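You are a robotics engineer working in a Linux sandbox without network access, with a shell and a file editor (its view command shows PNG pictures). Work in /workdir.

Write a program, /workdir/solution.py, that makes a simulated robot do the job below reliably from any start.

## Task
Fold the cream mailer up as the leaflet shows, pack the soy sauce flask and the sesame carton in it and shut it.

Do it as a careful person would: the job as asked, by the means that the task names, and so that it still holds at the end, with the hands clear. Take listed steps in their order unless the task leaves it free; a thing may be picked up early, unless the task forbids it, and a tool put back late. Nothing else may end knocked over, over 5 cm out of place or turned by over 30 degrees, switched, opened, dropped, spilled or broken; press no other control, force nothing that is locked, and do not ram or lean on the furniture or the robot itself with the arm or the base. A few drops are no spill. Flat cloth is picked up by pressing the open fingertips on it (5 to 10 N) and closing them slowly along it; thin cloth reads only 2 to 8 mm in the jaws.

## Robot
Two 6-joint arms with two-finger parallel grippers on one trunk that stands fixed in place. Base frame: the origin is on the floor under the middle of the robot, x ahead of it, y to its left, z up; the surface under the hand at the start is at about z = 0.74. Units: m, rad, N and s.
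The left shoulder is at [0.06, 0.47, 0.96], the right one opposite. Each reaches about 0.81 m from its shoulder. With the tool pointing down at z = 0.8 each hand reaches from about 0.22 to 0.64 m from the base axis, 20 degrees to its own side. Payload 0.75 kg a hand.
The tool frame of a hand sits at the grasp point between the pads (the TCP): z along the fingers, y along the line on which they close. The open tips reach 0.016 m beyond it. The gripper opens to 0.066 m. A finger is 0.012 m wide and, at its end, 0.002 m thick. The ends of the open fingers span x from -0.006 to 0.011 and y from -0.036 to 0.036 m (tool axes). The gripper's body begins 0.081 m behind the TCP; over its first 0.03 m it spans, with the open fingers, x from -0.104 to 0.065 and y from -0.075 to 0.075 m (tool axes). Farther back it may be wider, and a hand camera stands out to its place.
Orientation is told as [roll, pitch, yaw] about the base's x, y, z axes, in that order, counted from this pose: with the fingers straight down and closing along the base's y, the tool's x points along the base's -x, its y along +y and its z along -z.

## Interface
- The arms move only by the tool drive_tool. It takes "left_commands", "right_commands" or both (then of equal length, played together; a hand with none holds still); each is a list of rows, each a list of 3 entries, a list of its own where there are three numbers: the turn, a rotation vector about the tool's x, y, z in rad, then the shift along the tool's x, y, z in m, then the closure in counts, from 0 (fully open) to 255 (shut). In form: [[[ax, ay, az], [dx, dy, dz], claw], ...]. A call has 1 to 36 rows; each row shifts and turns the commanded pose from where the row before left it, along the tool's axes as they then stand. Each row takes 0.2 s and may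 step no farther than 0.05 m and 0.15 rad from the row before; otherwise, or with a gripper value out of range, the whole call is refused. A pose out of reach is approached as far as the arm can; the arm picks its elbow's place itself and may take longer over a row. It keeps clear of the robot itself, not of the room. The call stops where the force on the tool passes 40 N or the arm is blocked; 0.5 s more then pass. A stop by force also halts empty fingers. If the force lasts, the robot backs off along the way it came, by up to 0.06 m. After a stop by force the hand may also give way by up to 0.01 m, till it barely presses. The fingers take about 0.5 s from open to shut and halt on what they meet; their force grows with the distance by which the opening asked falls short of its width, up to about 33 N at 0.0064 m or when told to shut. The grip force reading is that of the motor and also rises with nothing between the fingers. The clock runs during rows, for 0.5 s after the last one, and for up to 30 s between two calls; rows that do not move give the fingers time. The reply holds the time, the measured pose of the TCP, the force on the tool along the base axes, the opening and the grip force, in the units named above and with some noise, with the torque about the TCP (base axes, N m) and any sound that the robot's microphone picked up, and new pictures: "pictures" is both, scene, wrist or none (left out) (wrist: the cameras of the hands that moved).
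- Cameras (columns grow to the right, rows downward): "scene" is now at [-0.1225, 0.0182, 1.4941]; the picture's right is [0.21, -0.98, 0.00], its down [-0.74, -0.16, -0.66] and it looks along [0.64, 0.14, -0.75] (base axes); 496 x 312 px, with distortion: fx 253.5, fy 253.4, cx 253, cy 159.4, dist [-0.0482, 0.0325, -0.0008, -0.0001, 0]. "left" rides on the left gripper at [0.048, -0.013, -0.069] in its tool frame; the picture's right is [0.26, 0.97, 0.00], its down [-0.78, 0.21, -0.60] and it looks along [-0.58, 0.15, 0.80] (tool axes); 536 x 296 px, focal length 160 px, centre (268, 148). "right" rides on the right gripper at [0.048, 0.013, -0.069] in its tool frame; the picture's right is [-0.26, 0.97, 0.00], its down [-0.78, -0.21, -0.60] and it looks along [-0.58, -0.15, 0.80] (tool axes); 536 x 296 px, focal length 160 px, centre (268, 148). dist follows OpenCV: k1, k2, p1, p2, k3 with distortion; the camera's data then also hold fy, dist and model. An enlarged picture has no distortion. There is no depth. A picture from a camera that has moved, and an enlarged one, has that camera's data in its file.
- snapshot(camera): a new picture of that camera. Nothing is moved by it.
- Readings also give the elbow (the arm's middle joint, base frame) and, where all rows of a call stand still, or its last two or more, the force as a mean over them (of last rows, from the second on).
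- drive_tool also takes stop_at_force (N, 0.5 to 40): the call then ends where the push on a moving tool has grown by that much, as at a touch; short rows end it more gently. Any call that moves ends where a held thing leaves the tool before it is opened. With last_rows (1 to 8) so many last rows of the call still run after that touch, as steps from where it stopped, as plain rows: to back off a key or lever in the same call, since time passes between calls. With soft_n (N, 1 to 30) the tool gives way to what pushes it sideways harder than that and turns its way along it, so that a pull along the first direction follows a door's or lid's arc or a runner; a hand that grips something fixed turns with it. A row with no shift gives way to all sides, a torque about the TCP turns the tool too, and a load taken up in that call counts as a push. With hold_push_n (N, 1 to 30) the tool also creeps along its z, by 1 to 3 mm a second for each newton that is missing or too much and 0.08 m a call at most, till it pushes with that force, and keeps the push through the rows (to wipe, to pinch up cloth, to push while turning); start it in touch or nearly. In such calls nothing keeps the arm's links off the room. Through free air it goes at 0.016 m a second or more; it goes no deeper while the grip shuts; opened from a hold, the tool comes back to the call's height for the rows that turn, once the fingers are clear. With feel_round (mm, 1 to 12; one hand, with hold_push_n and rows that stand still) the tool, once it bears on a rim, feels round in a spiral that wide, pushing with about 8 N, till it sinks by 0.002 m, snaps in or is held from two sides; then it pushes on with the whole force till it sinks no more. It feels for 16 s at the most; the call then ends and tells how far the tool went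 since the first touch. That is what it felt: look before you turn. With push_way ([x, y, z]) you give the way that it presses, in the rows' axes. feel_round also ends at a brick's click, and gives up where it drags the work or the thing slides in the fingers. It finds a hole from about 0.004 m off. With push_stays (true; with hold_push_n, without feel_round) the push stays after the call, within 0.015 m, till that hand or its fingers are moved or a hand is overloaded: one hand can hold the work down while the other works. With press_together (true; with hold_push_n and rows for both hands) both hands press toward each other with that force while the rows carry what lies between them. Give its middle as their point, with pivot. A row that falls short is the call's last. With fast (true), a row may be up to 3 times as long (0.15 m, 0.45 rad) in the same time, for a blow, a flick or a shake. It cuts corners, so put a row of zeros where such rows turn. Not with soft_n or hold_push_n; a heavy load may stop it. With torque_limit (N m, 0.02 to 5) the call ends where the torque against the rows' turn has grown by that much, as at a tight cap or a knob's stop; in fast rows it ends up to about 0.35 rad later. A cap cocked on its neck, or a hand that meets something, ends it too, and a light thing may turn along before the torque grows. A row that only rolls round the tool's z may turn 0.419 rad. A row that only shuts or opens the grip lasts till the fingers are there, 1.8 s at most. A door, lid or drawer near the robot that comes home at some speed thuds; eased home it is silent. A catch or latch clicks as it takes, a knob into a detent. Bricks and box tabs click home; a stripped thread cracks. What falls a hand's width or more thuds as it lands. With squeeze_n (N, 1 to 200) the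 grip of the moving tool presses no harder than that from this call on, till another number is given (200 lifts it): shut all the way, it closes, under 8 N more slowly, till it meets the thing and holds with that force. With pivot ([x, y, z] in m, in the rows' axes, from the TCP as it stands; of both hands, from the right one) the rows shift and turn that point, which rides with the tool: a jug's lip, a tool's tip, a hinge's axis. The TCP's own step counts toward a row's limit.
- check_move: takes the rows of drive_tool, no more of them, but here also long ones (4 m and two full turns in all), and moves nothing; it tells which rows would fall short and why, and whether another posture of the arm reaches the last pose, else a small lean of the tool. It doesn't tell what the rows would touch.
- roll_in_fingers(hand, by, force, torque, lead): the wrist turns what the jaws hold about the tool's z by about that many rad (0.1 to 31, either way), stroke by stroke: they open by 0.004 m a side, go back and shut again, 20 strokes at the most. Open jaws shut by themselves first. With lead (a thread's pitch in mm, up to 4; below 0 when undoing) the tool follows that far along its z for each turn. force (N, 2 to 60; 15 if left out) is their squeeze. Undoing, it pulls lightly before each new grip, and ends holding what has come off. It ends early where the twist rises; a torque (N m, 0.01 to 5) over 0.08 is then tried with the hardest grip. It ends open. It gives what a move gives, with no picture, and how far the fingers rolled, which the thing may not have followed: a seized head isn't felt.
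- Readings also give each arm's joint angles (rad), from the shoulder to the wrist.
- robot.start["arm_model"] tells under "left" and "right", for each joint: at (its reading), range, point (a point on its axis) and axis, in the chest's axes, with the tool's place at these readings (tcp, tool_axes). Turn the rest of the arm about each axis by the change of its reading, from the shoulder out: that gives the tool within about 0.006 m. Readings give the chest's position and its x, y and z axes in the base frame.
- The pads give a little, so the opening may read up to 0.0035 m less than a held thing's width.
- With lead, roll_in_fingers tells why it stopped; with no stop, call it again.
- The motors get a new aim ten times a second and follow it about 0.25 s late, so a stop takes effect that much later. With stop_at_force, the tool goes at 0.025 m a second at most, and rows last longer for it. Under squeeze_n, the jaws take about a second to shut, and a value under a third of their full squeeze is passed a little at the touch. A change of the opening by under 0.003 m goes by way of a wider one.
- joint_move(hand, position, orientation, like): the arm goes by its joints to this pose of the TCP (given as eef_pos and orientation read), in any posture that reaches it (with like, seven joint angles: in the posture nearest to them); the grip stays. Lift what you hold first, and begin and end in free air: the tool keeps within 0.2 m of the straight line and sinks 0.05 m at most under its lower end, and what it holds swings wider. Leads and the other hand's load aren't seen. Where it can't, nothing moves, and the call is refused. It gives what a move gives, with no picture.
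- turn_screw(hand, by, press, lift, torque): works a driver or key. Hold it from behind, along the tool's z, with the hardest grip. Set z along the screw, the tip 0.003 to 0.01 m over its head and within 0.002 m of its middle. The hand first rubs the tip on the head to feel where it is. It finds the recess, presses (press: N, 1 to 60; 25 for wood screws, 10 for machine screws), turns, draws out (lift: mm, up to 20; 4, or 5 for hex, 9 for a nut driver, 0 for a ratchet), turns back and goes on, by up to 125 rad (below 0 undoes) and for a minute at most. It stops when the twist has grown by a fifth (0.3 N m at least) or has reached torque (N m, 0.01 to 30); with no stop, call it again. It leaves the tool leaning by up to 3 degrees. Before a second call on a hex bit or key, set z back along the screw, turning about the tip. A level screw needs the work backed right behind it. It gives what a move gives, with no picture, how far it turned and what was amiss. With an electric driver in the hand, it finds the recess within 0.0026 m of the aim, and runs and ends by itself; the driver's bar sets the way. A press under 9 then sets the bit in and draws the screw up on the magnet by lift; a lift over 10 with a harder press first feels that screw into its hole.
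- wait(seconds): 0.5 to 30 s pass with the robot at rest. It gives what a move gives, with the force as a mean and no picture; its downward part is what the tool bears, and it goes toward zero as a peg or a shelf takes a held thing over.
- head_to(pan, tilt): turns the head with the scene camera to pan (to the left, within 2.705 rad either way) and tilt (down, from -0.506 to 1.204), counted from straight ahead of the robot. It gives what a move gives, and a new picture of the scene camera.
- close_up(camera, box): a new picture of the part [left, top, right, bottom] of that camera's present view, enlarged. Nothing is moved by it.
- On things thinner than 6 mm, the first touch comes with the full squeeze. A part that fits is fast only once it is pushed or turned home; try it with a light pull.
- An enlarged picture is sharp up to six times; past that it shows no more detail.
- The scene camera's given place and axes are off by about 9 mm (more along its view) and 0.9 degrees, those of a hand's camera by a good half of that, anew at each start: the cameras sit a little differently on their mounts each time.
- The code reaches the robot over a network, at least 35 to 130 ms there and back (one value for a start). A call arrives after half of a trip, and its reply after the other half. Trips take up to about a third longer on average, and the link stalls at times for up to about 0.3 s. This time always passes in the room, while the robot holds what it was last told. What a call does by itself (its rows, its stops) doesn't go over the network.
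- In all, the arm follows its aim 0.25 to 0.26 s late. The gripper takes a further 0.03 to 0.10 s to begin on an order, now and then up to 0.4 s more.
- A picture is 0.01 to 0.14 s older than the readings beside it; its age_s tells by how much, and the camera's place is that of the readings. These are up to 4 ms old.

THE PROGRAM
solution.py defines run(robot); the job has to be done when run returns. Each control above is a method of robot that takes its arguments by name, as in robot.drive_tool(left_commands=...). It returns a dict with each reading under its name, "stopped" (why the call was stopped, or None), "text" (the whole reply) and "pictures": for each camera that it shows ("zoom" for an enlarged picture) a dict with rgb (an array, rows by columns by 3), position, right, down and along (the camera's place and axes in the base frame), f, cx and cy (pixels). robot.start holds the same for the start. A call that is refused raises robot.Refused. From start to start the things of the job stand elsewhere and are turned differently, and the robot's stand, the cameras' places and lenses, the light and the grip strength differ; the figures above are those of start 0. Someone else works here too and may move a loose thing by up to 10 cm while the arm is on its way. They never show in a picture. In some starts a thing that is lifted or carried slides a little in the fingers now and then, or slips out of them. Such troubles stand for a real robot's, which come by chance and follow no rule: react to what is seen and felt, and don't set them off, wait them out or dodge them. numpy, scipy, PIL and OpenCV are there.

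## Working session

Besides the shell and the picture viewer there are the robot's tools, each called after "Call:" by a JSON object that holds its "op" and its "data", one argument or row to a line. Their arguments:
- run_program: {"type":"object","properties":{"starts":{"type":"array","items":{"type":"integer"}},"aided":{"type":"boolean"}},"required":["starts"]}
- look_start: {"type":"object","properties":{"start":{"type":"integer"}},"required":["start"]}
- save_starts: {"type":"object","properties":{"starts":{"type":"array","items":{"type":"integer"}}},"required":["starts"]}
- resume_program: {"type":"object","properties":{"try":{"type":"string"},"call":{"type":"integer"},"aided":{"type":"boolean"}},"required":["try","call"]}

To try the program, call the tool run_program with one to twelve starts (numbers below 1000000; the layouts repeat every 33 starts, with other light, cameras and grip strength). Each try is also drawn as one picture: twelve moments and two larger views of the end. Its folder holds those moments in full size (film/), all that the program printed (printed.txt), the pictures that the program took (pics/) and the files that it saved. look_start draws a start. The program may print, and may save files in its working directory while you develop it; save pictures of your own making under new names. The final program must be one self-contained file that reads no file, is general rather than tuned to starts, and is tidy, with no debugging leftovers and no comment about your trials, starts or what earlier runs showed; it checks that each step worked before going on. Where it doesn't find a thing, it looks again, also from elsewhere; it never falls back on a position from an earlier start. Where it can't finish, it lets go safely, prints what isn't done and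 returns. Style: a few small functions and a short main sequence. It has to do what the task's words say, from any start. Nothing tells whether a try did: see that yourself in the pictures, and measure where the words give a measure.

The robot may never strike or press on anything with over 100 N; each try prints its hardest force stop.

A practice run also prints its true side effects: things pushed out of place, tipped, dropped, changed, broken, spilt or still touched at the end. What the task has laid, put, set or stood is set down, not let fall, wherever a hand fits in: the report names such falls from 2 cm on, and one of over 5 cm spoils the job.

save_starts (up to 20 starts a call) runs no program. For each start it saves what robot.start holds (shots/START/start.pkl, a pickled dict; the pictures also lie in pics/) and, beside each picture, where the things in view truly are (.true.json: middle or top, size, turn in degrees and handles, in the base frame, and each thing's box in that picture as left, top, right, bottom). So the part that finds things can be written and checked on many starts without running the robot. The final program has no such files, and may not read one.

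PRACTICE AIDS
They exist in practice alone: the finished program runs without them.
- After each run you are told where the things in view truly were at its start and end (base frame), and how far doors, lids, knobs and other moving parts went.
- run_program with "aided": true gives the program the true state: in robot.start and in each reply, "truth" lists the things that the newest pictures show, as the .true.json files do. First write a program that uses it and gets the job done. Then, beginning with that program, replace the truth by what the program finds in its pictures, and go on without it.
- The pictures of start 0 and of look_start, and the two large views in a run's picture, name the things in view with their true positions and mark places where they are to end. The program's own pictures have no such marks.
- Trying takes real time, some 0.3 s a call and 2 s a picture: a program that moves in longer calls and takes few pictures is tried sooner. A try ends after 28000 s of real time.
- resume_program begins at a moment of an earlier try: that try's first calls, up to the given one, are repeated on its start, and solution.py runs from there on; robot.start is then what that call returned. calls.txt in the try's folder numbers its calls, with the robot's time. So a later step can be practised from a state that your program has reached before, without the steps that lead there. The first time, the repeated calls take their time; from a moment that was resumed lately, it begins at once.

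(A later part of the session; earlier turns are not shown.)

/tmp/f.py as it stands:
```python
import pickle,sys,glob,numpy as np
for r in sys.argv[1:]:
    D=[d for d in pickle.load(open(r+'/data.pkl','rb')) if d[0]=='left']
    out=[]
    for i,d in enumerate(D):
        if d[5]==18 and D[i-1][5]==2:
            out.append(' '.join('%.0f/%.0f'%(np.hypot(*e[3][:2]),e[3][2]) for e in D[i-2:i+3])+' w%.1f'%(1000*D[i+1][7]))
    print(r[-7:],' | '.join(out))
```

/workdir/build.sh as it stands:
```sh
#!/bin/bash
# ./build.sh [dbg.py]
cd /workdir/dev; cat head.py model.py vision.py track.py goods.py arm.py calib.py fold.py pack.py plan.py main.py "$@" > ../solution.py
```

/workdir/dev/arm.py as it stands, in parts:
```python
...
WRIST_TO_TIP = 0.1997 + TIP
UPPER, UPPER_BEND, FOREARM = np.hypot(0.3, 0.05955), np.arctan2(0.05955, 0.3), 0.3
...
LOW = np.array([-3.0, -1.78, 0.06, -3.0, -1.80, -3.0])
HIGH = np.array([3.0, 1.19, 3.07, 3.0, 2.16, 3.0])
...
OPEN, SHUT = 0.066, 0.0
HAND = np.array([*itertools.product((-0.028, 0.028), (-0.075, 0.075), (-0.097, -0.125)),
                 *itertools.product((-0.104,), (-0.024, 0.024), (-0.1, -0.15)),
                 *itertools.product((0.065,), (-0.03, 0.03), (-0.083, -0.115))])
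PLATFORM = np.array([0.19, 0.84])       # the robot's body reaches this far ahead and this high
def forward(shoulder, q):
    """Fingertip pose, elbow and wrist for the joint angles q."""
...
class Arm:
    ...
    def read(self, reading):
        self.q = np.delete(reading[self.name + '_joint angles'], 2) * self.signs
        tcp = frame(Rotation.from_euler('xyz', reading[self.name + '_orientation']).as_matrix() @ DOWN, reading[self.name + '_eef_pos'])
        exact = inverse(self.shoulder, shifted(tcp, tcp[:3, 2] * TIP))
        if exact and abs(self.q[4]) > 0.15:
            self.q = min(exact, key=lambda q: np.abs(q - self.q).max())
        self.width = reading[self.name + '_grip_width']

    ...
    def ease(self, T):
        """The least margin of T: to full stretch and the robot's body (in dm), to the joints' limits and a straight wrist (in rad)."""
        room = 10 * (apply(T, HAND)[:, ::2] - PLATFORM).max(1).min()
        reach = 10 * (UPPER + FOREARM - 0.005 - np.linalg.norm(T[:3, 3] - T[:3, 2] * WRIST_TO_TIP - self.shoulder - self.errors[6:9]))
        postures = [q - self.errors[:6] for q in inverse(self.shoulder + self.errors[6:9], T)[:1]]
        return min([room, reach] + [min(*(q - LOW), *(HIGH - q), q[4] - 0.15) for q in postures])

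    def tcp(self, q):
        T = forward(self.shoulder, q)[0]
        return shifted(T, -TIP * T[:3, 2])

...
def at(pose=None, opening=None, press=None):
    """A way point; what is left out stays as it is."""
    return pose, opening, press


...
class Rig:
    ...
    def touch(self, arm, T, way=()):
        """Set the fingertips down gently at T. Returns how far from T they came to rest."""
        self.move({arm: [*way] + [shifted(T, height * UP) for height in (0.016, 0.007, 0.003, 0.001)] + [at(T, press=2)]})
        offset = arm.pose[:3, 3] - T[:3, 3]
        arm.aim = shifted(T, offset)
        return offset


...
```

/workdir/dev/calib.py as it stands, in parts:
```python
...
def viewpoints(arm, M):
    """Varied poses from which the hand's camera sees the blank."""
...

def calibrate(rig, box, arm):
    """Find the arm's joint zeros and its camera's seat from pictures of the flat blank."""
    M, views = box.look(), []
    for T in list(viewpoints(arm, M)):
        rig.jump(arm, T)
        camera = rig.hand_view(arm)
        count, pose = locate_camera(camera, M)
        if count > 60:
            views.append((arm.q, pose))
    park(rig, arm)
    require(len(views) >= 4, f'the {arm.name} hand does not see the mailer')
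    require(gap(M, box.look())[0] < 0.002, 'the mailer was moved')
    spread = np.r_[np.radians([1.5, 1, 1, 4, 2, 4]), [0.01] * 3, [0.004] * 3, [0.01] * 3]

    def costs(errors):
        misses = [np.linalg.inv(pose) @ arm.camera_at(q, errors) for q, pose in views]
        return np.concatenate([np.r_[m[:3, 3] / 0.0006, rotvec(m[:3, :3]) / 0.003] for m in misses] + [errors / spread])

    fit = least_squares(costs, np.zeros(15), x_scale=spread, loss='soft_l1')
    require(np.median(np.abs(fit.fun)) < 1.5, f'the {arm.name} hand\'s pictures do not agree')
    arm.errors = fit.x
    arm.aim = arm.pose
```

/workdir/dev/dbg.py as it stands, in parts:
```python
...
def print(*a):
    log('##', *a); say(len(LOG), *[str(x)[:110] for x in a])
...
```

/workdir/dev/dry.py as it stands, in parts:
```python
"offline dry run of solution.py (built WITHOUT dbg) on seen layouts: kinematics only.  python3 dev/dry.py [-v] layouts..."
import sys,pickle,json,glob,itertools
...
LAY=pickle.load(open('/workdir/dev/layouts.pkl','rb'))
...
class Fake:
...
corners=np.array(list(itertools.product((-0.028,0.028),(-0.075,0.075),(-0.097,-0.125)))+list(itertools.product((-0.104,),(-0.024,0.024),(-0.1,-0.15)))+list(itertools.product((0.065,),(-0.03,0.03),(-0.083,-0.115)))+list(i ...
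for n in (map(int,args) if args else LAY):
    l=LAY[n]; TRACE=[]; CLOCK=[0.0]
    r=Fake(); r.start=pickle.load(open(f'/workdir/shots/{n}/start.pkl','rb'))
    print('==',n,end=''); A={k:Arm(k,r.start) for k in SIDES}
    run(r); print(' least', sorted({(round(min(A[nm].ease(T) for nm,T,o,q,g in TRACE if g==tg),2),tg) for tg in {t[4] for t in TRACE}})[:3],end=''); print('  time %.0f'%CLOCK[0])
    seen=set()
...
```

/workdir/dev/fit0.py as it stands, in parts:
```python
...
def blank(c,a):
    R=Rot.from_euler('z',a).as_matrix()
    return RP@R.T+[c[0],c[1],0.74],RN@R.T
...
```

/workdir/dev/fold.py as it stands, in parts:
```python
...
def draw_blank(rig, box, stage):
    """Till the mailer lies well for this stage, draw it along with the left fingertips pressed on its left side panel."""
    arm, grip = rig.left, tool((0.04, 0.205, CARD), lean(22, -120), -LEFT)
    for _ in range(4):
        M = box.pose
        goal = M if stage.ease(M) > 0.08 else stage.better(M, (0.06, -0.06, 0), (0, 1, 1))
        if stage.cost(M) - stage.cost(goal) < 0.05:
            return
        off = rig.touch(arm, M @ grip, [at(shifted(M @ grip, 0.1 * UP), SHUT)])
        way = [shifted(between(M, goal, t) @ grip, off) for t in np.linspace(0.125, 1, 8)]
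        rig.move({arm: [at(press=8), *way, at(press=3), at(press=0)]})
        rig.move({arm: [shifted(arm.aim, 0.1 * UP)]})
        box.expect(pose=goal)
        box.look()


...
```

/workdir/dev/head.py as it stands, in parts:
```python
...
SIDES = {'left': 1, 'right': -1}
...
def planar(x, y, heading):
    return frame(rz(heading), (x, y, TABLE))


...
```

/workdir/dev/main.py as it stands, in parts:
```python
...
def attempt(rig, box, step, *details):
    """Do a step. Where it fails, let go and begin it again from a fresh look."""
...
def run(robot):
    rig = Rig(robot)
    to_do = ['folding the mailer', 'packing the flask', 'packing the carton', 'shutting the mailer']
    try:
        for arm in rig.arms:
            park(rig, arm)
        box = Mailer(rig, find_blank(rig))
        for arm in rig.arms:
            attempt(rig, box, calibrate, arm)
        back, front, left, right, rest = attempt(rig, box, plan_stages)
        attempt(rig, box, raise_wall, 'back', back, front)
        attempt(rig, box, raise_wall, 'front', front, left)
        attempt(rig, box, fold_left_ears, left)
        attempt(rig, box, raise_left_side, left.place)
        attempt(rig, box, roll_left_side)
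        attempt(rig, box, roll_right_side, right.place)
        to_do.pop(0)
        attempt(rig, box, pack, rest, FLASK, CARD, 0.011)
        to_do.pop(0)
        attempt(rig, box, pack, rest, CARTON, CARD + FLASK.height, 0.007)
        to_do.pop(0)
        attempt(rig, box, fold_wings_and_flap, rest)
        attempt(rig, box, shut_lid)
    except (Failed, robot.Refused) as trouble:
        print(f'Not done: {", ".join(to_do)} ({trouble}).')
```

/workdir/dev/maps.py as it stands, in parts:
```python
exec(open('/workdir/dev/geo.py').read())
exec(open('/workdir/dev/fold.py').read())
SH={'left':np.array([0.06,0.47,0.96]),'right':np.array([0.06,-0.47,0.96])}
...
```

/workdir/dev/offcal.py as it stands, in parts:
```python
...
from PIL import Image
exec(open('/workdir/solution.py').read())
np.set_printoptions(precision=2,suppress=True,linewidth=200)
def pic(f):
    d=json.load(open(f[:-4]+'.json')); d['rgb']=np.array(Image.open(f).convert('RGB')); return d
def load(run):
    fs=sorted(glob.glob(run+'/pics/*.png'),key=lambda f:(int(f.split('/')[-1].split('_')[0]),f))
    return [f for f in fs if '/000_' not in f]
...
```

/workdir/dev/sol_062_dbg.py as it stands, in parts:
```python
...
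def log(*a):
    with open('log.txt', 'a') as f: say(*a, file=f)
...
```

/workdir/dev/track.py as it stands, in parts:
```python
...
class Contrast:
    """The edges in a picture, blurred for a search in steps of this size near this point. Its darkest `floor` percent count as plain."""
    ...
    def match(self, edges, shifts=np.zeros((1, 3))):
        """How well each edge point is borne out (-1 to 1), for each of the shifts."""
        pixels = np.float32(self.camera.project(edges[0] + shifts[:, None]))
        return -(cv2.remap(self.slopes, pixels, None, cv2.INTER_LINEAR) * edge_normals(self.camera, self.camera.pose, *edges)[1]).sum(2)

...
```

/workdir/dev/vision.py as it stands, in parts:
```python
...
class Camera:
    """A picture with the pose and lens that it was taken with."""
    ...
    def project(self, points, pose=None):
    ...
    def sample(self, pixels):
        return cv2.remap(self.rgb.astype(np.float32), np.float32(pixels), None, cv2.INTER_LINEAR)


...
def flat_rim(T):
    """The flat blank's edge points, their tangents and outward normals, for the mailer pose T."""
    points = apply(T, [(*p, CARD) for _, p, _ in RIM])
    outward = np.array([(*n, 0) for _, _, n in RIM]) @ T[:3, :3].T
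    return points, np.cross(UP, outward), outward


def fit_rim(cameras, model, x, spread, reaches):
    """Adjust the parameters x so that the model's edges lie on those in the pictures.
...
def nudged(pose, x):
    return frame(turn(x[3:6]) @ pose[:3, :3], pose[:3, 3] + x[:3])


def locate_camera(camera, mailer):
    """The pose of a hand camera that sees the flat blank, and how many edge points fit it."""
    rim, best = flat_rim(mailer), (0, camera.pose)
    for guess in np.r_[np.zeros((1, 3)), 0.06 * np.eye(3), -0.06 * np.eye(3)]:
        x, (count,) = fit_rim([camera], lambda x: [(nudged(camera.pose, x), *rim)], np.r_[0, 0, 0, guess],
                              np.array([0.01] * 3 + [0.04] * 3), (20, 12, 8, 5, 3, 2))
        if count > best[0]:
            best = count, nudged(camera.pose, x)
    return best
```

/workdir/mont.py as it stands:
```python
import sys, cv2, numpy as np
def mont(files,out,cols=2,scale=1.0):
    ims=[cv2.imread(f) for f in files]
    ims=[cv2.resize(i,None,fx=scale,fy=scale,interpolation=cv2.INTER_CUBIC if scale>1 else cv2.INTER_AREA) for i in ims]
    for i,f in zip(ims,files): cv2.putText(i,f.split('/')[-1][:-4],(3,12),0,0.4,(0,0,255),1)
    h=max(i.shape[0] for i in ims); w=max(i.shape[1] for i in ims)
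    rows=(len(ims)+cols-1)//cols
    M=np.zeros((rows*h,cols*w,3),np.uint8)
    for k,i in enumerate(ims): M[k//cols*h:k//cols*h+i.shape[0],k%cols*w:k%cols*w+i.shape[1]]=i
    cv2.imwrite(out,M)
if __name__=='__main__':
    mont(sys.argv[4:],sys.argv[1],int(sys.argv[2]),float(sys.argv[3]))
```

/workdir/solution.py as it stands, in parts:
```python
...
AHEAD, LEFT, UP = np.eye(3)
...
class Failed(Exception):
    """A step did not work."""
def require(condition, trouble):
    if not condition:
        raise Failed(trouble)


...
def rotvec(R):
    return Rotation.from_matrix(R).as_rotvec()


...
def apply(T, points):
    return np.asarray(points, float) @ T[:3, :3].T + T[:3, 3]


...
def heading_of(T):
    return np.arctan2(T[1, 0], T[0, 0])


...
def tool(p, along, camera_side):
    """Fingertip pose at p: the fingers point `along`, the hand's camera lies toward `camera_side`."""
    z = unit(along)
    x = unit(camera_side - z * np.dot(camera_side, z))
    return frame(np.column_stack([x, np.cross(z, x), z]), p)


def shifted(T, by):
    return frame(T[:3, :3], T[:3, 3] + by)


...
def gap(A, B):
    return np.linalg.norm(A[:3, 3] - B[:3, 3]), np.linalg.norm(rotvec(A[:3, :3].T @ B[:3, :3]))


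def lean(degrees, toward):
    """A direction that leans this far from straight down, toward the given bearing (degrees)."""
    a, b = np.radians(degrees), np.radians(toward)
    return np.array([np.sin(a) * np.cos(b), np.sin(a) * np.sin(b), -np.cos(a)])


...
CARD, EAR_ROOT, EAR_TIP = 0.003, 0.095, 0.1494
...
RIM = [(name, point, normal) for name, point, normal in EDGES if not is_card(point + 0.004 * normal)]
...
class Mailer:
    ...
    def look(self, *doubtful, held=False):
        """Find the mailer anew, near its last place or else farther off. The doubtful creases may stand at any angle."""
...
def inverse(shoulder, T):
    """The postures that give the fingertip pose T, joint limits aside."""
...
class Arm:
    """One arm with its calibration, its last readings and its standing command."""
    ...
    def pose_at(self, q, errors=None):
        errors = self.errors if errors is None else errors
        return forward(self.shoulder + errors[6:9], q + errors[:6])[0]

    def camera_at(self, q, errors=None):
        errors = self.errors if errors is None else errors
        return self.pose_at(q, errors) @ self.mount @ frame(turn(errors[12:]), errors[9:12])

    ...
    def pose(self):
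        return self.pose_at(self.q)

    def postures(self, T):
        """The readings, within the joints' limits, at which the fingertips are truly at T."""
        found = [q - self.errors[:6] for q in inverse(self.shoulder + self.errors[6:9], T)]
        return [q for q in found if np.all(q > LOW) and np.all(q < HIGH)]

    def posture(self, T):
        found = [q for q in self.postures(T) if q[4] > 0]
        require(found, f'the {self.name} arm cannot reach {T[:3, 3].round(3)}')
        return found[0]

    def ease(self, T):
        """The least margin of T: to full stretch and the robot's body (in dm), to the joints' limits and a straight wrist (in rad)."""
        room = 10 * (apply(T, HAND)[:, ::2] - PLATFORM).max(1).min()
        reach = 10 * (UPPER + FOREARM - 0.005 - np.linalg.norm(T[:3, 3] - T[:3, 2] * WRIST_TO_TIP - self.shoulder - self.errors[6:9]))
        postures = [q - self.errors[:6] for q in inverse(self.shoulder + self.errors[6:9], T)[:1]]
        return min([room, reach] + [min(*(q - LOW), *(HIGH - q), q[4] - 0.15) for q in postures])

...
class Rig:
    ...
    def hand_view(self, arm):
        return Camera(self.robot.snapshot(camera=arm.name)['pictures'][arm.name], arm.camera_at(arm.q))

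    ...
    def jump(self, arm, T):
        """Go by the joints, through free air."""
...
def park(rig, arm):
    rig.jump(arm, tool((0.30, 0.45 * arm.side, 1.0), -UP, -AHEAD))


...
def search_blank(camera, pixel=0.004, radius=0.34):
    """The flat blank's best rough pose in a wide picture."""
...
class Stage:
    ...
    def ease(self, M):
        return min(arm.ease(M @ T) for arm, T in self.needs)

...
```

```bash
cd /workdir; export OMP_NUM_THREADS=1; cp -r dev /workdir/dev_083_backup; cat > /tmp/t1.py <<'E'
import sys,time
sys.argv,runs=sys.argv[:1],sys.argv[1:]
exec(open('/workdir/dev/offcal.py').read())
rng=np.random.default_rng(0)
for run in runs:
    n=int(run.split('start')[1].strip('/'))
    start=pickle.load(open(f'/workdir/shots/{n}/start.pkl','rb'))
    L=pickle.load(open('/workdir/dev/layouts.pkl','rb'))[n]['cream mailer']
    M0=planar(*L['centre'][:2],np.radians(L['yaw']+90))
    fs=load(run)
    for name in SIDES:
        cams=[Camera(pic(f)) for f in [f for f in fs if name in f][:7]]
        out=[]
        for step in (0.01,0.015):
            t=time.time()
            grid=np.arange(-0.09,0.091,0.01); shifts=np.array([(x,y,0) for x in grid for y in grid])
            rim=flat_rim(M0)
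            S=np.array([Contrast(c,M0[:3,3],step,35).match(rim,shifts).mean(1) for c in cams])
            tot=S.sum(0); k=tot.argmax()
            far=np.linalg.norm(shifts-shifts[k],axis=1)>0.03
            out.append('step %.3f best %s score %.2f next %.2f'%(step,(shifts[k]*1000).round()[:2],tot[k],tot[far].max()))
        print(n,name,*out,' '.join('%d,%d'%tuple((shifts[s.argmax()]*1000).round()[:2]) for s in S),'%.2fs'%(time.time()-t))
E
python3 /tmp/t1.py runs/083_start2[0-5]
```

```text
20 left step 0.010 best [ -0. -10.] score 1.61 next 0.90 step 0.015 best [ -0. -10.] score 1.67 next 1.09 0,-10 -10,0 0,-10 -10,0 20,-10 0,-10 20,-10 0.15s
20 right step 0.010 best [-10.  10.] score 1.33 next 1.08 step 0.015 best [-10.  10.] score 1.65 next 1.33 0,20 20,10 -20,10 -10,90 -10,0 -10,20 10,10 0.14s
21 left step 0.010 best [-10. -10.] score 1.40 next 0.93 step 0.015 best [-10. -10.] score 1.50 next 1.14 -10,0 0,0 40,60 -10,0 20,-80 -20,-10 10,40 0.13s
21 right step 0.010 best [10. 10.] score 1.25 next 1.11 step 0.015 best [10. 10.] score 1.40 next 1.35 10,10 -20,0 40,90 40,70 80,-30 20,10 60,90 0.14s
22 left step 0.010 best [-0. -0.] score 1.74 next 0.93 step 0.015 best [-0. -0.] score 1.79 next 1.20 0,0 10,-10 0,0 0,0 10,0 0,0 10,0 0.12s
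22 right step 0.010 best [-0. 10.] score 1.67 next 1.15 step 0.015 best [-0. 10.] score 1.97 next 1.39 0,10 -10,0 0,20 -20,30 0,10 -10,0 -10,0 0.12s
23 left step 0.010 best [ -0. -20.] score 1.30 next 0.90 step 0.015 best [ -0. -20.] score 1.50 next 1.08 0,-20 0,-10 10,-20 10,-30 -70,-90 10,-10 0,-40 0.13s
23 right step 0.010 best [ 20. -10.] score 1.06 next 0.83 step 0.015 best [ 20. -10.] score 1.35 next 1.06 20,-10 0,-10 10,0 -20,-20 80,-40 20,-10 20,20 0.14s
24 left step 0.010 best [-0. -0.] score 1.68 next 0.98 step 0.015 best [-0. -0.] score 1.80 next 1.19 0,0 0,10 10,0 60,80 -10,0 10,10 0,-10 0.12s
24 right step 0.010 best [-0. -0.] score 1.88 next 1.67 step 0.015 best [-0. -0.] score 2.14 next 1.84 -10,0 20,10 0,0 -10,20 -10,10 -10,30 0,0 0.13s
25 left step 0.010 best [-0. -0.] score 1.34 next 0.91 step 0.015 best [-0. -0.] score 1.43 next 1.10 -10,10 0,0 0,0 -10,0 40,-90 -10,0 0,20 0.13s
25 right step 0.010 best [ 20. -20.] score 1.37 next 1.14 step 0.015 best [ 20. -20.] score 1.63 next 1.42 20,-20 70,-90 10,0 10,-30 0,0 30,-20 0,0 0.13s
```

```bash
cd /workdir; export OMP_NUM_THREADS=1; cat > /tmp/t1.py <<'E'
import sys,time
sys.argv,runs=sys.argv[:1],sys.argv[1:]
exec(open('/workdir/dev/offcal.py').read())
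rng=np.random.default_rng(0)
def sc(camera,M,shifts,d):
    points,_,outward=flat_rim(M)
    inner,outer=(np.log(camera.sample(camera.project(points+s*outward+shifts[:,None]))+4) for s in (-d,d))
    lit=np.minimum(inner[...,0],outer[...,0])>np.log(60)
    step=inner-outer
    return (np.clip(step[...,2]-step[...,0],-0.4,0.4)*lit).mean(1)
for run in runs:
    n=int(run.split('start')[1].strip('/'))
    start=pickle.load(open(f'/workdir/shots/{n}/start.pkl','rb'))
    L=pickle.load(open('/workdir/dev/layouts.pkl','rb'))[n]['cream mailer']
    M0=planar(*L['centre'][:2],np.radians(L['yaw']+90))
    fs=load(run)
    for name in SIDES:
        cams=[Camera(pic(f)) for f in [f for f in fs if name in f][:7]]
        out=[]
        for step in (0.008,0.015):
            t=time.time()
            grid=np.arange(-0.09,0.091,0.01); shifts=np.array([(x,y,0) for x in grid for y in grid])
            S=np.array([sc(c,M0,shifts,step) for c in cams])
            tot=S.sum(0); k=tot.argmax()
            far=np.linalg.norm(shifts-shifts[k],axis=1)>0.03
            out.append('step %.3f best %s score %.2f next %.2f'%(step,(shifts[k]*1000).round()[:2],tot[k],tot[far].max()))
        print(n,name,*out,' '.join('%d,%d'%tuple((shifts[s.argmax()]*1000).round()[:2]) for s in S),'%.2fs'%(time.time()-t))
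E
python3 /tmp/t1.py runs/083_start2[0-5]
```

```text
20 left step 0.008 best [ -0. -10.] score 0.37 next 0.13 step 0.015 best [ -0. -10.] score 0.49 next 0.20 0,-10 -10,-10 0,-10 -20,-10 20,0 0,-20 10,-10 0.18s
20 right step 0.008 best [-10.  10.] score 0.26 next 0.13 step 0.015 best [-10.  10.] score 0.38 next 0.18 10,60 10,0 -30,0 80,30 -10,0 -10,20 30,60 0.16s
21 left step 0.008 best [-20. -10.] score 0.29 next 0.17 step 0.015 best [-10. -10.] score 0.40 next 0.21 -10,0 0,10 0,-10 -30,-10 10,-10 -20,-10 0,-10 0.16s
21 right step 0.008 best [10. 10.] score 0.20 next 0.17 step 0.015 best [10. 20.] score 0.31 next 0.19 10,20 10,0 40,90 10,0 70,0 10,20 10,20 0.17s
22 left step 0.008 best [-0. -0.] score 0.41 next 0.14 step 0.015 best [-0. -0.] score 0.58 next 0.22 0,0 10,0 0,0 -10,-10 10,0 0,0 10,-10 0.17s
22 right step 0.008 best [-10.  -0.] score 0.43 next 0.30 step 0.015 best [-0. -0.] score 0.63 next 0.41 0,20 0,0 20,20 20,-40 0,20 -10,0 0,0 0.15s
23 left step 0.008 best [-10. -20.] score 0.31 next 0.16 step 0.015 best [ -0. -20.] score 0.44 next 0.23 0,-10 0,10 10,-20 10,-30 -10,0 0,-20 -10,-10 0.16s
23 right step 0.008 best [ 20. -10.] score 0.18 next 0.14 step 0.015 best [20. -0.] score 0.27 next 0.21 0,-20 -10,-10 20,10 10,-50 70,-30 20,-30 -10,10 0.16s
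24 left step 0.008 best [-0. 10.] score 0.38 next 0.13 step 0.015 best [-0. 10.] score 0.56 next 0.21 0,0 0,10 10,10 50,40 -20,10 10,0 -10,10 0.16s
24 right step 0.008 best [-0. -0.] score 0.42 next 0.28 step 0.015 best [10. -0.] score 0.60 next 0.42 0,10 10,10 10,0 0,20 10,10 0,10 10,0 0.15s
25 left step 0.008 best [-0. 10.] score 0.24 next 0.13 step 0.015 best [-0. -0.] score 0.39 next 0.24 -10,10 10,10 -10,0 -40,-10 10,0 -20,10 0,10 0.16s
25 right step 0.008 best [ 20. -20.] score 0.31 next 0.19 step 0.015 best [ 10. -10.] score 0.47 next 0.32 20,-20 -20,-30 20,0 10,-50 10,0 30,-20 0,-10 0.17s
```

```bash
cd /workdir; export OMP_NUM_THREADS=1; python3 - <<'E'
import re
s=open('dev/vision.py').read()
old=s[s.index('def locate_camera'):]
new='''def rough_offset(cameras, mailer):
    """About how far from its supposed place these pictures show the pale, flat blank on the wood."""
    points, _, outward = flat_rim(mailer)
    shifts, score = np.array([(*xy, 0) for xy in itertools.product(np.linspace(-0.08, 0.08, 17), repeat=2)]), 0
    for camera in cameras:
        inner, outer = (camera.sample(camera.project(points + d * outward + shifts[:, None])) + 4 for d in (-0.015, 0.015))
        paler = np.clip(np.log(inner / outer) @ (-1, 0, 1), -0.4, 0.4)
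        score += (paler * (np.minimum(inner, outer)[..., 0] > 60)).sum(1)
    return shifts[score.argmax()]


def locate_camera(camera, mailer, offset):
    """How many edge points fit a hand camera's picture of the flat blank, and its pose. The blank may seem to lie off by the offset."""
    rim, best = flat_rim(mailer), (0, camera.pose)
    for guess in itertools.product((0 * offset, -offset), np.r_[np.zeros((1, 3)), 0.06 * np.eye(3), -0.06 * np.eye(3)]):
        x, (count,) = fit_rim([camera], lambda x: [(nudged(camera.pose, x), *rim)], np.concatenate(guess),
                              np.array([0.01] * 3 + [0.04] * 3), (20, 12, 8, 5, 3, 2))
        if count > best[0]:
            best = count, nudged(camera.pose, x)
    return best

'''
open('dev/vision.py','w').write(s.replace(old,new))
s=open('dev/calib.py').read()
old=s[s.index('def calibrate'):]
new='''def fit_errors(arm, views):
    """The errors of the arm that best explain where its camera was, and how badly each view fits them."""
    spread = np.r_[np.radians([1.5, 1, 1, 4, 2, 4]), 0.02, 0.02, 0.01, [0.004] * 3, [0.01] * 3]

    def costs(errors):
        misses = [np.linalg.inv(pose) @ arm.camera_at(q, errors) for q, pose in views]
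        return np.concatenate([errors / spread] + [np.r_[m[:3, 3] / 0.0006, rotvec(m[:3, :3]) / 0.003] for m in misses])

    fit = least_squares(costs, np.zeros(15), x_scale=spread, loss='soft_l1')
    return fit.x, np.abs(fit.fun[15:]).reshape(-1, 6).max(1)


def calibrate(rig, box, arm):
    """Find the arm's joint zeros and its camera's seat from pictures of the flat blank. Pictures that do not agree are left out."""
    M, pictures = box.look(), {}
    for T in list(viewpoints(arm, M)):
        rig.jump(arm, T)
        pictures[rig.hand_view(arm)] = arm.q
    park(rig, arm)
    require(gap(M, box.look())[0] < 0.002, 'the mailer was moved')
    offset = rough_offset(pictures, M)
    located = [(q, *locate_camera(camera, M, offset)) for camera, q in pictures.items()]
    views = [(q, pose) for q, count, pose in located if count > 60]
    while len(views) >= 4:
        errors, misfits = fit_errors(arm, views)
        if misfits.max() < 8:
            arm.errors = errors
            arm.aim = arm.pose
            return
        del views[misfits.argmax()]
    raise Failed(f'the {arm.name} hand does not see the mailer well')


def correct_scene(rig, box, arm):
    """What the calibrated arm's shoulder seems to be off by is the scene camera's own error: take it out."""
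    offset = arm.errors[6:9] * (1, 1, 0)
    rig.scene.pose, box.pose, arm.aim = (shifted(T, -offset) for T in (rig.scene.pose, box.pose, arm.aim))
    arm.errors[6:9] -= offset

'''
print(repr(old[-40:]))
open('dev/calib.py','w').write(s.replace(old,new))
s=open('dev/main.py').read()
s=s.replace('''        for arm in rig.arms:
            attempt(rig, box, calibrate, arm)
''','''        attempt(rig, box, calibrate, rig.left)
        correct_scene(rig, box, rig.left)
        attempt(rig, box, calibrate, rig.right)
''')
open('dev/main.py','w').write(s)
E
./build.sh; grep -n -B3 -A1 '^# -----' solution.py | head -90
```

```text
'm.errors = fit.x\n    arm.aim = arm.pose\n'
27-        raise Failed(trouble)
28-
29-
30:# ---------------------------------------------------------------- geometry
31-
--
110-    return np.array([np.sin(a) * np.cos(b), np.sin(a) * np.sin(b), -np.cos(a)])
111-
112-
113:# ---------------------------------------------------------------- the mailer
114-# Its frame: origin on the table under the floor's middle, x toward the lid, y to the left, z up.
--
186-    return frames
187-
188-
189:# ---------------------------------------------------------------- cameras
190-
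--
292-    return best
293-
294-
295:# ---------------------------------------------------------------- following the mailer as it is folded
296-
--
447-        self.pose, self.angles = known
448-        raise Failed('the mailer is not seen where and as it should be')
449-
450:# ---------------------------------------------------------------- finding the goods
451-
--
541-CARTON = Item('sesame carton', rectangle(-0.0425, -0.026, 0.0425, 0.026),
542-              [(-0.0095 + 0.018 * np.cos(a), -0.018 * np.sin(a)) for a in np.arange(20) * np.pi / 10], 0.02, orange, 0.0042, 0.045)
543-
544:# ---------------------------------------------------------------- arms
545-
--
847-        arm.aim = arm.pose
848-        return False
849-
850:# ---------------------------------------------------------------- finding the blank, calibrating
851-
--
944-    arm.errors[6:9] -= offset
945-
946-
947:# ---------------------------------------------------------------- the front and back walls
948-
--
1052-    require(box[end] > 81, f'the {end} wall does not stand')
1053-
1054-
1055:# ---------------------------------------------------------------- the ears
1056-
--
1108-    leave_panel(rig)
1109-
1110-
1111:# ---------------------------------------------------------------- the side walls
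1112-
--
1345-        rig.move({rig.left: withdraw(rig.left, 0.03)})
1346-        box.expect(pose=goal)
1347-
1348:# ---------------------------------------------------------------- packing
1349-
--
1418-        require(packed(box, item, level), f'the {item.name} is not in the mailer')
1419-
1420-
1421:# ---------------------------------------------------------------- shutting
1422-
--
1548-    box.look('lid')
1549-    require(box['lid'] > 85, 'the lid is not shut')
1550-
1551:# ---------------------------------------------------------------- where to work
1552-
--
1634-            Stage(room, side_needs(R, LIFT) + rest, BOX, (0.355, 0.115, 0.23)),
1635-            Stage(room, rest, BOX))
1636-
1637:# ---------------------------------------------------------------- the job
1638-
```

```bash
cd /workdir; export OMP_NUM_THREADS=1; for f in track goods arm fold pack plan; do python3 - <<E
s=open('dev/$f.py').read().rstrip('\n')+'\n\n'; open('dev/$f.py','w').write(s)
E
done; ./build.sh; cat > /tmp/t2.py <<'E'
import sys,time
sys.argv,runs=sys.argv[:1],sys.argv[1:]
exec(open('/workdir/dev/offcal.py').read())
import inspect
src=open('/workdir/solution.py').read(); src=src[src.index('def fit_errors'):src.index('def calibrate')]
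exec(src.replace('fit_errors','fit_old').replace('0.02, 0.02, 0.01','0.01, 0.01, 0.01'))
rng=np.random.default_rng(0)
for run in runs:
    n=int(run.split('start')[1].strip('/'))
    start=pickle.load(open(f'/workdir/shots/{n}/start.pkl','rb'))
    fs=load(run)
    wide=Camera(pic(fs[1])); M=search_blank(wide)
    x,_=fit_rim([wide], lambda x: [(wide.pose, *flat_rim(planar(*x)))], np.r_[M[:2, 3], heading_of(M)], np.array([0.01, 0.01, 0.03]), (5, 3, 2))
    L=pickle.load(open('/workdir/dev/layouts.pkl','rb'))[n]['cream mailer']
    for name in SIDES:
        arm=Arm(name,start); pictures={}
        for f in [f for f in fs if name in f][:7]:
            cam=Camera(pic(f)); T=cam.pose@np.linalg.inv(arm.mount)
            pictures[cam]=max(arm.postures(T) or inverse(arm.shoulder,T),key=lambda q:q[4])
        ref=None
        for k in range(3):
            a=rng.uniform(0,6.28)
            M=planar(*x) if k==0 else planar(L['centre'][0]+0.06*np.cos(a),L['centre'][1]+0.06*np.sin(a),x[2]+rng.normal()*0.015)
            t=time.time()
            offset = rough_offset(pictures, M)
            located = [(q, *locate_camera(camera, M, offset)) for camera, q in pictures.items()]
            views = [(q, pose) for q, count, pose in located if count > 60]
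            while len(views)>=4:
                errors,mis=fit_errors(arm,views)
                if mis.max()<8: break
                del views[mis.argmax()]
            qs=[arm.posture(tool((px,py,0.76),lean(20,-90*arm.side),-AHEAD)) for px,py in (((0.3,0.3),(0.48,0.3),(0.36,0.1)) if name=='left' else ((0.36,0.05),(0.45,-0.05),(0.35,-0.3)))]
            P=np.array([(np.linalg.inv(M)@arm.pose_at(q,errors))[:3,3] for q in qs])
            if ref is None:
                ref=P; e0=fit_old(arm,views)[0]; P=np.array([(np.linalg.inv(M)@arm.pose_at(q,e0))[:3,3] for q in qs])
            print(n,name,k,[c for _,c,_ in located],mis.round(1),'dev',(np.linalg.norm(P-ref,axis=1)*1000).round(1),'frame err',((M[:2,3]-errors[6:8]-L['centre'][:2])*1000).round(),'%.0fs'%(time.time()-t))
E
(python3 /tmp/t2.py runs/083_start2[0-2] > /tmp/o1 & python3 /tmp/t2.py runs/083_start2[3-5] > /tmp/o2; wait); cat /tmp/o1 /tmp/o2
```

```text
20 left 0 [127, 104, 123, 104, 126, 170, 95] [0.7 1.3 0.6 1.9 2.8 1.7 1.6] dev [0. 0. 0.] frame err [-4.  2.] 4s
20 left 1 [126, 104, 123, 104, 125, 170, 95] [0.7 1.5 0.5 2.6 2.7 1.6 1.2] dev [0.3 0.2 0.2] frame err [-1.  3.] 4s
20 left 2 [126, 104, 123, 104, 126, 170, 97] [0.9 1.2 0.7 2.  2.8 1.7 1.9] dev [0.2 0.2 0.3] frame err [-6.  0.] 4s
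20 right 0 [189, 137, 191, 121, 125, 209, 137] [1.  1.  0.4 2.2 2.5 0.8 0.4] dev [0.1 0.1 0.3] frame err [-6. -6.] 4s
20 right 1 [189, 137, 191, 122, 125, 209, 138] [0.8 0.4 0.3 1.5 1.5 0.8 0.4] dev [0.2 0.3 1. ] frame err [-15.  -4.] 4s
20 right 2 [189, 137, 191, 121, 129, 210, 137] [0.9 0.7 0.3 1.8 2.  0.7 0.4] dev [0.1 0.2 0.5] frame err [  7. -10.] 4s
21 left 0 [138, 118, 102, 133, 95, 158, 103] [1.4 1.4 1.5 2.5 3.8 1.1 0.8] dev [0.2 0.1 0. ] frame err [-2.  2.] 4s
21 left 1 [137, 118, 101, 133, 95, 158, 103] [1.1 1.4 1.5 2.5 3.9 1.  0.7] dev [0.2 0.1 0.1] frame err [-14.  -5.] 4s
21 left 2 [137, 118, 101, 132, 95, 158, 103] [1.1 1.4 1.5 2.5 3.9 1.1 0.7] dev [0.1 0.1 0. ] frame err [-8. -2.] 4s
21 right 0 [197, 107, 140, 83, 119, 162, 150] [2.3 0.7 0.4 0.6 0.9 0.7 0.8] dev [0.  0.1 0.2] frame err [-4.  2.] 4s
21 right 1 [197, 107, 140, 83, 119, 162, 150] [2.1 0.7 0.5 0.3 0.8 0.6 0.9] dev [0.2 0.3 0.5] frame err [-1.  1.] 4s
21 right 2 [197, 107, 140, 81, 119, 162, 150] [2.1 0.7 0.5 1.6 0.9 0.7 0.8] dev [0.4 0.5 0.8] frame err [-13.   5.] 4s
22 left 0 [145, 136, 123, 130, 105, 183, 112] [0.7 0.3 0.5 0.7 0.5 0.6 0.2] dev [0. 0. 0.] frame err [ 1. -0.] 4s
22 left 1 [145, 135, 123, 129, 105, 183, 112] [0.8 0.3 0.6 0.7 0.5 0.7 0.4] dev [0.1 0.1 0.1] frame err [-1. -3.] 4s
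22 left 2 [145, 136, 123, 129, 105, 185, 112] [0.8 0.3 0.5 0.8 0.5 0.6 0.3] dev [0.1 0.1 0.1] frame err [3. 4.] 4s
22 right 0 [225, 166, 213, 179, 140, 203, 230] [1.3 1.  0.3 2.  0.7 1.1 1. ] dev [0.1 0.1 0.2] frame err [-6.  1.] 4s
22 right 1 [226, 165, 213, 179, 140, 203, 230] [1.2 1.1 0.4 2.2 0.7 1.6 1. ] dev [0. 0. 0.] frame err [ 4. -3.] 4s
22 right 2 [225, 165, 213, 178, 139, 203, 230] [1.7 1.1 0.3 2.1 0.7 1.1 1. ] dev [0.1 0.1 0.2] frame err [-8.  2.] 4s
23 left 0 [163, 131, 124, 135, 110, 191, 123] [1.  0.7 0.7 1.3 1.3 1.4 0.9] dev [0.1 0.1 0. ] frame err [-2. -2.] 4s
23 left 1 [163, 131, 124, 135, 111, 191, 123] [0.9 0.7 0.7 1.3 1.1 1.4 1. ] dev [0.3 0.2 0.1] frame err [2. 1.] 4s
23 left 2 [163, 131, 124, 135, 110, 193, 123] [1.  0.7 0.7 1.3 1.1 1.4 1. ] dev [0.3 0.2 0.1] frame err [-5. -4.] 4s
23 right 0 [184, 147, 146, 103, 135, 163, 146] [0.7 0.9 0.7 1.7 1.5 0.7 0.5] dev [0.1 0.1 0.2] frame err [3. 8.] 4s
23 right 1 [184, 147, 146, 102, 134, 163, 147] [0.7 0.9 0.6 2.4 1.5 0.8 0.7] dev [0.3 0.4 0.6] frame err [-6. 12.] 4s
23 right 2 [184, 147, 145, 103, 134, 163, 148] [0.7 0.9 0.6 2.5 1.6 0.8 0.7] dev [0.4 0.5 0.8] frame err [12.  2.] 4s
24 left 0 [142, 132, 170, 125, 103, 201, 131] [1.1 1.1 0.4 1.4 0.7 0.5 0.4] dev [0.1 0.  0. ] frame err [ 7. -3.] 4s
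24 left 1 [142, 133, 170, 126, 103, 201, 131] [1.1 1.  0.6 1.2 1.6 0.4 0.4] dev [0.4 0.3 0.3] frame err [ -5. -15.] 4s
24 left 2 [142, 132, 170, 126, 103, 201, 131] [0.9 1.  0.6 1.2 1.6 0.4 0.3] dev [0.5 0.3 0.3] frame err [ -0. -10.] 4s
24 right 0 [239, 156, 190, 157, 122, 247, 155] [0.4 1.3 1.6 3.8 1.2 1.  0.3] dev [0.1 0.1 0.2] frame err [ 0. -2.] 4s
24 right 1 [239, 156, 190, 157, 122, 247, 155] [0.4 1.3 1.6 3.8 1.1 1.  0.3] dev [0.  0.1 0.3] frame err [ 3. -4.] 4s
24 right 2 [239, 156, 191, 157, 122, 247, 155] [0.4 1.3 1.5 3.8 1.1 1.  0.3] dev [0.  0.1 0.1] frame err [-10.   3.] 4s
25 left 0 [121, 102, 111, 131, 75, 173, 110] [1.3 0.7 0.5 1.1 1.5 1.4 1.8] dev [0.1 0.  0. ] frame err [ 2. -1.] 4s
25 left 1 [121, 102, 106, 131, 75, 172, 110] [1.6 0.7 0.8 1.4 1.5 1.7 0.7] dev [1.2 0.7 0.2] frame err [-1. -2.] 4s
25 left 2 [121, 102, 106, 131, 75, 173, 110] [1.2 0.8 0.6 1.1 1.7 1.6 1.8] dev [0.4 0.4 0.2] frame err [5. 2.] 4s
25 right 0 [215, 176, 191, 109, 147, 213, 167] [0.4 1.4 0.4 1.  0.9 0.6 0.8] dev [0.  0.1 0.2] frame err [-6.  2.] 4s
25 right 1 [215, 176, 193, 109, 147, 213, 167] [0.5 1.4 0.3 0.8 0.8 0.5 0.8] dev [0.1 0.1 0.2] frame err [ 4. -1.] 4s
25 right 2 [215, 176, 191, 109, 147, 213, 170] [0.4 1.4 0.4 0.8 0.8 0.6 0.8] dev [0.1 0.1 0.2] frame err [-8.  3.] 4s
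```

```bash
cd /workdir; export OMP_NUM_THREADS=1; cat > /tmp/t3.py <<'E'
import pickle
exec(open('/workdir/solution.py').read())
start=pickle.load(open(f'/workdir/shots/0/start.pkl','rb')); arm=Arm('left',start)
L=pickle.load(open('/workdir/dev/layouts.pkl','rb'))
rim=np.array([(*p,0) for _,p,_ in RIM])
for n,l in L.items():
    m=l['cream mailer']; M=planar(*m['centre'][:2],np.radians(m['yaw']+90)); P=apply(M,rim)
    print(n,m['yaw'],'%.3f %.3f'%(P[:,0].min(),P[:,0].max()),end=' | ')
print()
C=[(22,-120,-LEFT),(22,-160,-AHEAD),(30,180,-AHEAD),(30,150,-AHEAD),(30,150,(-0.87,0.5,0)),(35,-160,-LEFT),(35,160,-LEFT),(40,180,-LEFT)]
for x,y,h in ((.308,.206,36),(.28,.2,36),(.28,.28,30),(.3,.3,40),(.27,.13,0),(.25,.2,10),(.35,.35,36),(.377,.152,35),(.3,.1,30),(.45,.05,-20),(.25,.3,-20)):
    M=planar(x,y,np.radians(h))
    print(x,y,h,apply(M,(0.04,0.205,0))[:2].round(3),['%.2f'%min(arm.ease(shifted(M@tool((0.04,0.205,CARD),lean(a,b),np.array(c,float)),z*UP)) for z in (0,0.1)) for a,b,c in C])
E
python3 /tmp/t3.py
```

```text
0 -63.0 0.216 0.679 | 1 -91.0 0.235 0.665 | 2 -62.0 0.206 0.669 | 3 -101.0 0.158 0.608 | 4 -72.0 0.220 0.680 | 5 -75.0 0.224 0.680 | 6 -65.0 0.190 0.653 | 7 -107.0 0.169 0.627 | 8 -85.0 0.198 0.636 | 9 -64.0 0.307 0.770 | 10 -80.0 0.227 0.675 | 11 -69.0 0.187 0.649 | 12 -75.0 0.148 0.604 | 13 -115.0 0.184 0.647 | 14 -110.0 0.118 0.579 | 15 -62.0 0.153 0.616 | 16 -71.0 0.204 0.664 | 17 -63.0 0.196 0.659 | 18 -102.0 0.193 0.644 | 19 -103.0 0.134 0.587 | 20 -93.0 0.149 0.583 | 21 -92.0 0.139 0.571 | 22 -57.0 0.205 0.666 | 23 -108.0 0.186 0.646 | 24 -62.0 0.228 0.691 | 25 -54.0 0.128 0.591 | 
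0.308 0.206 36 [0.22  0.395] ['-0.33', '-0.08', '0.05', '0.11', '0.12', '-0.19', '0.18', '0.06']
0.28 0.2 36 [0.192 0.389] ['-0.42', '-0.08', '0.01', '0.10', '0.07', '-0.19', '0.15', '-0.05']
0.28 0.28 30 [0.212 0.478] ['-0.33', '-0.08', '0.06', '0.10', '0.07', '-0.19', '0.20', '0.10']
0.3 0.3 40 [0.199 0.483] ['-0.42', '-0.08', '0.01', '0.10', '0.07', '-0.21', '0.15', '-0.05']
0.27 0.13 0 [0.31  0.335] ['0.51', '0.72', '0.61', '0.59', '0.59', '0.59', '0.54', '0.50']
0.25 0.2 10 [0.254 0.409] ['-0.01', '0.25', '0.44', '0.41', '0.40', '0.43', '0.55', '0.63']
0.35 0.35 36 [0.262 0.539] ['-0.14', '0.21', '0.42', '0.53', '0.54', '0.19', '0.60', '0.48']
0.377 0.152 35 [0.292 0.343] ['0.16', '0.51', '0.71', '0.65', '0.65', '0.51', '0.61', '0.60']
0.3 0.1 30 [0.232 0.298] ['-0.33', '-0.01', '0.14', '0.22', '0.27', '0.01', '0.32', '0.30']
0.45 0.05 -20 [0.558 0.229] ['0.01', '-0.31', '-0.63', '-0.56', '-0.56', '-0.68', '-0.75', '-0.92']
0.25 0.3 -20 [0.358 0.479] ['0.68', '0.65', '0.58', '0.62', '0.62', '0.51', '0.55', '0.46']
```

```bash
cd /workdir; ls runs/083_start25/pics | grep 'scene\|zoom' | grep png | head -8; python3 mont.py /tmp/a.png 2 1.4 runs/083_start25/pics/004_scene.png runs/083_start24/pics/004_scene.png
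```

```text
000_scene.png
003_scene.png
004_scene.png
005_zoom.png
006_zoom.png
025_zoom.png
026_zoom.png
045_zoom.png
```

View /tmp/a.png

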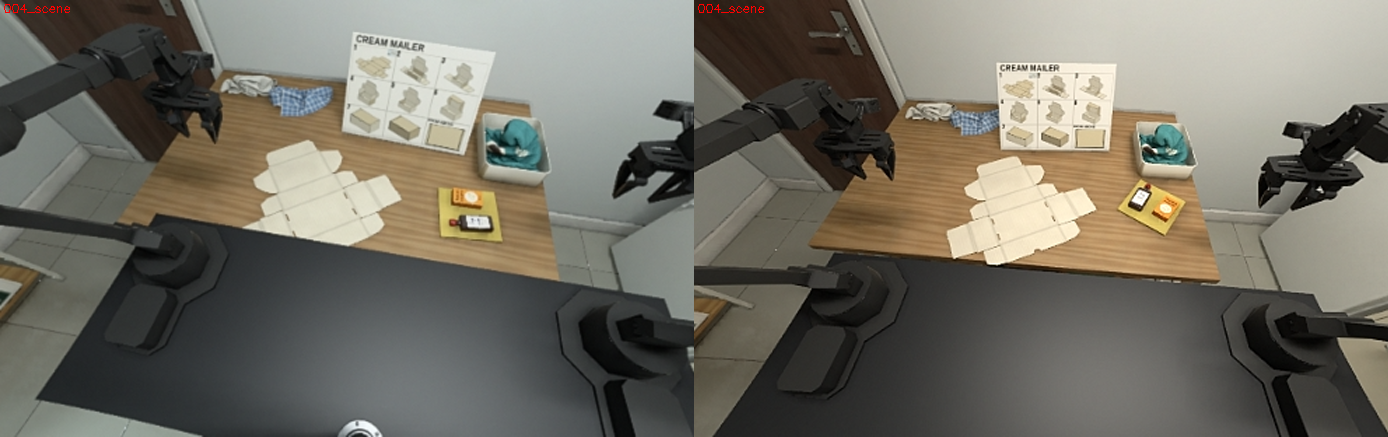

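```bash
cd /workdir; export OMP_NUM_THREADS=1; python3 - <<'E'
s=open('dev/fold.py').read()
s=s.replace('''    arm, grip = rig.left, tool((0.04, 0.205, CARD), lean(22, -120), -LEFT)
    for _ in range(4):
''','''    arm, grips = rig.left, [tool((0.04, 0.205, CARD), lean(*angles), -LEFT) for angles in ((22, -120), (25, -170), (35, 160), (25, -60))]
    for _ in range(4):
''')
s=s.replace('''            return
        off = rig.touch(arm, M @ grip, [at(shifted(M @ grip, 0.1 * UP), SHUT)])
''','''            return
        grip = max(grips, key=lambda grip: min(0.3, arm.ease(M @ grip), arm.ease(goal @ grip)))
        off = rig.touch(arm, M @ grip, [at(shifted(M @ grip, 0.1 * UP), SHUT)])
''')
open('dev/fold.py','w').write(s)
s=open('dev/arm.py').read()
old=s[s.index("        room = 10 * (apply(T, HAND)"):s.index("    def tcp(self, q):")]
new='''        margins = [10 * (UPPER + FOREARM - 0.005 - np.linalg.norm(T[:3, 3] - T[:3, 2] * WRIST_TO_TIP - self.shoulder - self.errors[6:9]))]
        for q in inverse(self.shoulder + self.errors[6:9], T)[:1]:
            q -= self.errors[:6]
            hand = apply(forward(self.shoulder, q)[0], HAND)
            margins += [10 * (hand[:, ::2] - PLATFORM).max(1).min(), *(q - LOW), *(HIGH - q), q[4] - 0.15]
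        return min(margins)

'''
open('dev/arm.py','w').write(s.replace(old,new))
s=open('dev/dry.py').read()
s=s.replace('''for n in (map(int,args) if args else LAY):
    l=LAY[n]; TRACE=[]; CLOCK=[0.0]
    r=Fake(); r.start=pickle.load(open(f'/workdir/shots/{n}/start.pkl','rb'))
    print('==',n,end='')''','''RIMP=np.array([(*p,0) for _,p,_ in RIM])
def synth(n):
    rng=np.random.default_rng(n)
    while True:
        yaw=rng.uniform(-122,-48); h=np.radians(yaw+90); y=rng.uniform(0.04,0.31)
        x=rng.triangular(0.10,0.17,0.33)-apply(planar(0,0,h),RIMP)[:,0].min()
        b=np.array([x+rng.uniform(-0.03,0.11),y+rng.uniform(-0.49,-0.32)]); fy=rng.uniform(-180,180)
        if not(-0.36<b[1]<-0.07 and b[0]>0.31): continue
        B=planar(*b,np.radians(fy-3))
        if (np.abs(apply(np.linalg.inv(B)@planar(x,y,h),RIMP)[:,:2]).max(1)<0.095).any(): continue
        return {'cream mailer':dict(centre=[x,y,0],yaw=yaw),'soy sauce flask':dict(centre=apply(B,(-0.043,0,0)),yaw=fy),'sesame carton':dict(centre=apply(B,(0.043,0,0)),yaw=fy-7)}
for n in (map(int,args) if args else LAY):
    l=LAY[n] if n<100 else synth(n); TRACE=[]; CLOCK=[0.0]
    r=Fake(); r.start=pickle.load(open(f'/workdir/shots/{n%26}/start.pkl','rb'))
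    m,f=l['cream mailer'],l['soy sauce flask']
    print('==',n,'(%.2f %.2f %d; %.2f %.2f %d)'%(*m['centre'][:2],m['yaw']+90,*f['centre'][:2],f['yaw']),end='')''')
s=s.replace("(round(min(A[nm].ease(T) for nm,T,o,q,g in TRACE if g==tg),2),tg)","(float(round(min(A[nm].ease(T) for nm,T,o,q,g in TRACE if g==tg),2)),tg)")
open('dev/dry.py','w').write(s)
E
./build.sh; time (python3 dev/dry.py 24 25 $(seq 100 139) > /tmp/d1.txt 2>&1 &  python3 dev/dry.py 0 9 $(seq 140 179) > /tmp/d2.txt 2>&1; wait); cat /tmp/d1.txt /tmp/d2.txt | sed 's/  grip tilt 0 e0...//g; s/430,180,-14 e0.32/F/; s/390,180,-13 e0.21/L/; s/355,115,13 e0.19/R/' | cut -c1-260 > /tmp/d.txt; grep -c == /tmp/d.txt; grep -v 'least \[(0.[1-9]' /tmp/d.txt
```

```text
84
!! near sesame carton roll
!! near soy sauce flask roll
== 106 (0.34 0.05 40; 0.40 -0.24 -130)  F c82  L c93  R c69  329,62,38 e0.09 c5 least [(0.09, 'raise_ear'), (0.13, 'put'), (0.16, 'crease')]  time 442
!! near soy sauce flask roll
== 116 (0.45 0.28 -19; 0.51 -0.15 35)  446,182,-14 e0.27 c16  L c17  382,94,13 e0.20 c15  409,214,-3 e-0.05 c-24  398,267,11 e0.17 c-32  grip tilt -4 e0.37  grip tilt 14 e0.20 least [(0.09, 'pick'), (0.14, 'put'), (0.17, 'take_ear')]  time 448
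!! near sesame carton roll
!! near sesame carton roll
== 127 (0.33 0.10 -27; 0.39 -0.36 30)  F c103  L c120  R c90  323,113,-7 e0.09 c-5 least [(0.09, 'take_ear'), (0.1, 'raise_ear'), (0.13, 'put')]  time 440
== 139 (0.31 0.31 -22; 0.36 -0.08 173)  445,253,-13 e0.29 c15  374,260,-19 e0.13 c4  318,141,11 e0.16 c2  305,320,-10 e0.16 c4!! fast joint roll right [62. 38. 93. 33. 17. 25.]
 least [(0.07, 'fold_right_ears'), (0.07, 'roll_right_side'), (0.1, 'roll')]  time 437
!! near sesame carton roll
== 151 (0.36 0.14 4; 0.38 -0.26 -7)  F c95  L c106  R c82 least [(0.09, 'raise_ear'), (0.13, 'put'), (0.14, 'take_ear')]  time 429
!! near soy sauce flask roll
!! near sesame carton roll
!! near sesame carton roll
!! near soy sauce flask roll
!! near soy sauce flask roll
!! near soy sauce flask roll
!! near soy sauce flask roll
!! near sesame carton roll
real	3m19.006s
user	6m33.998s
sys	0m0.110s
```

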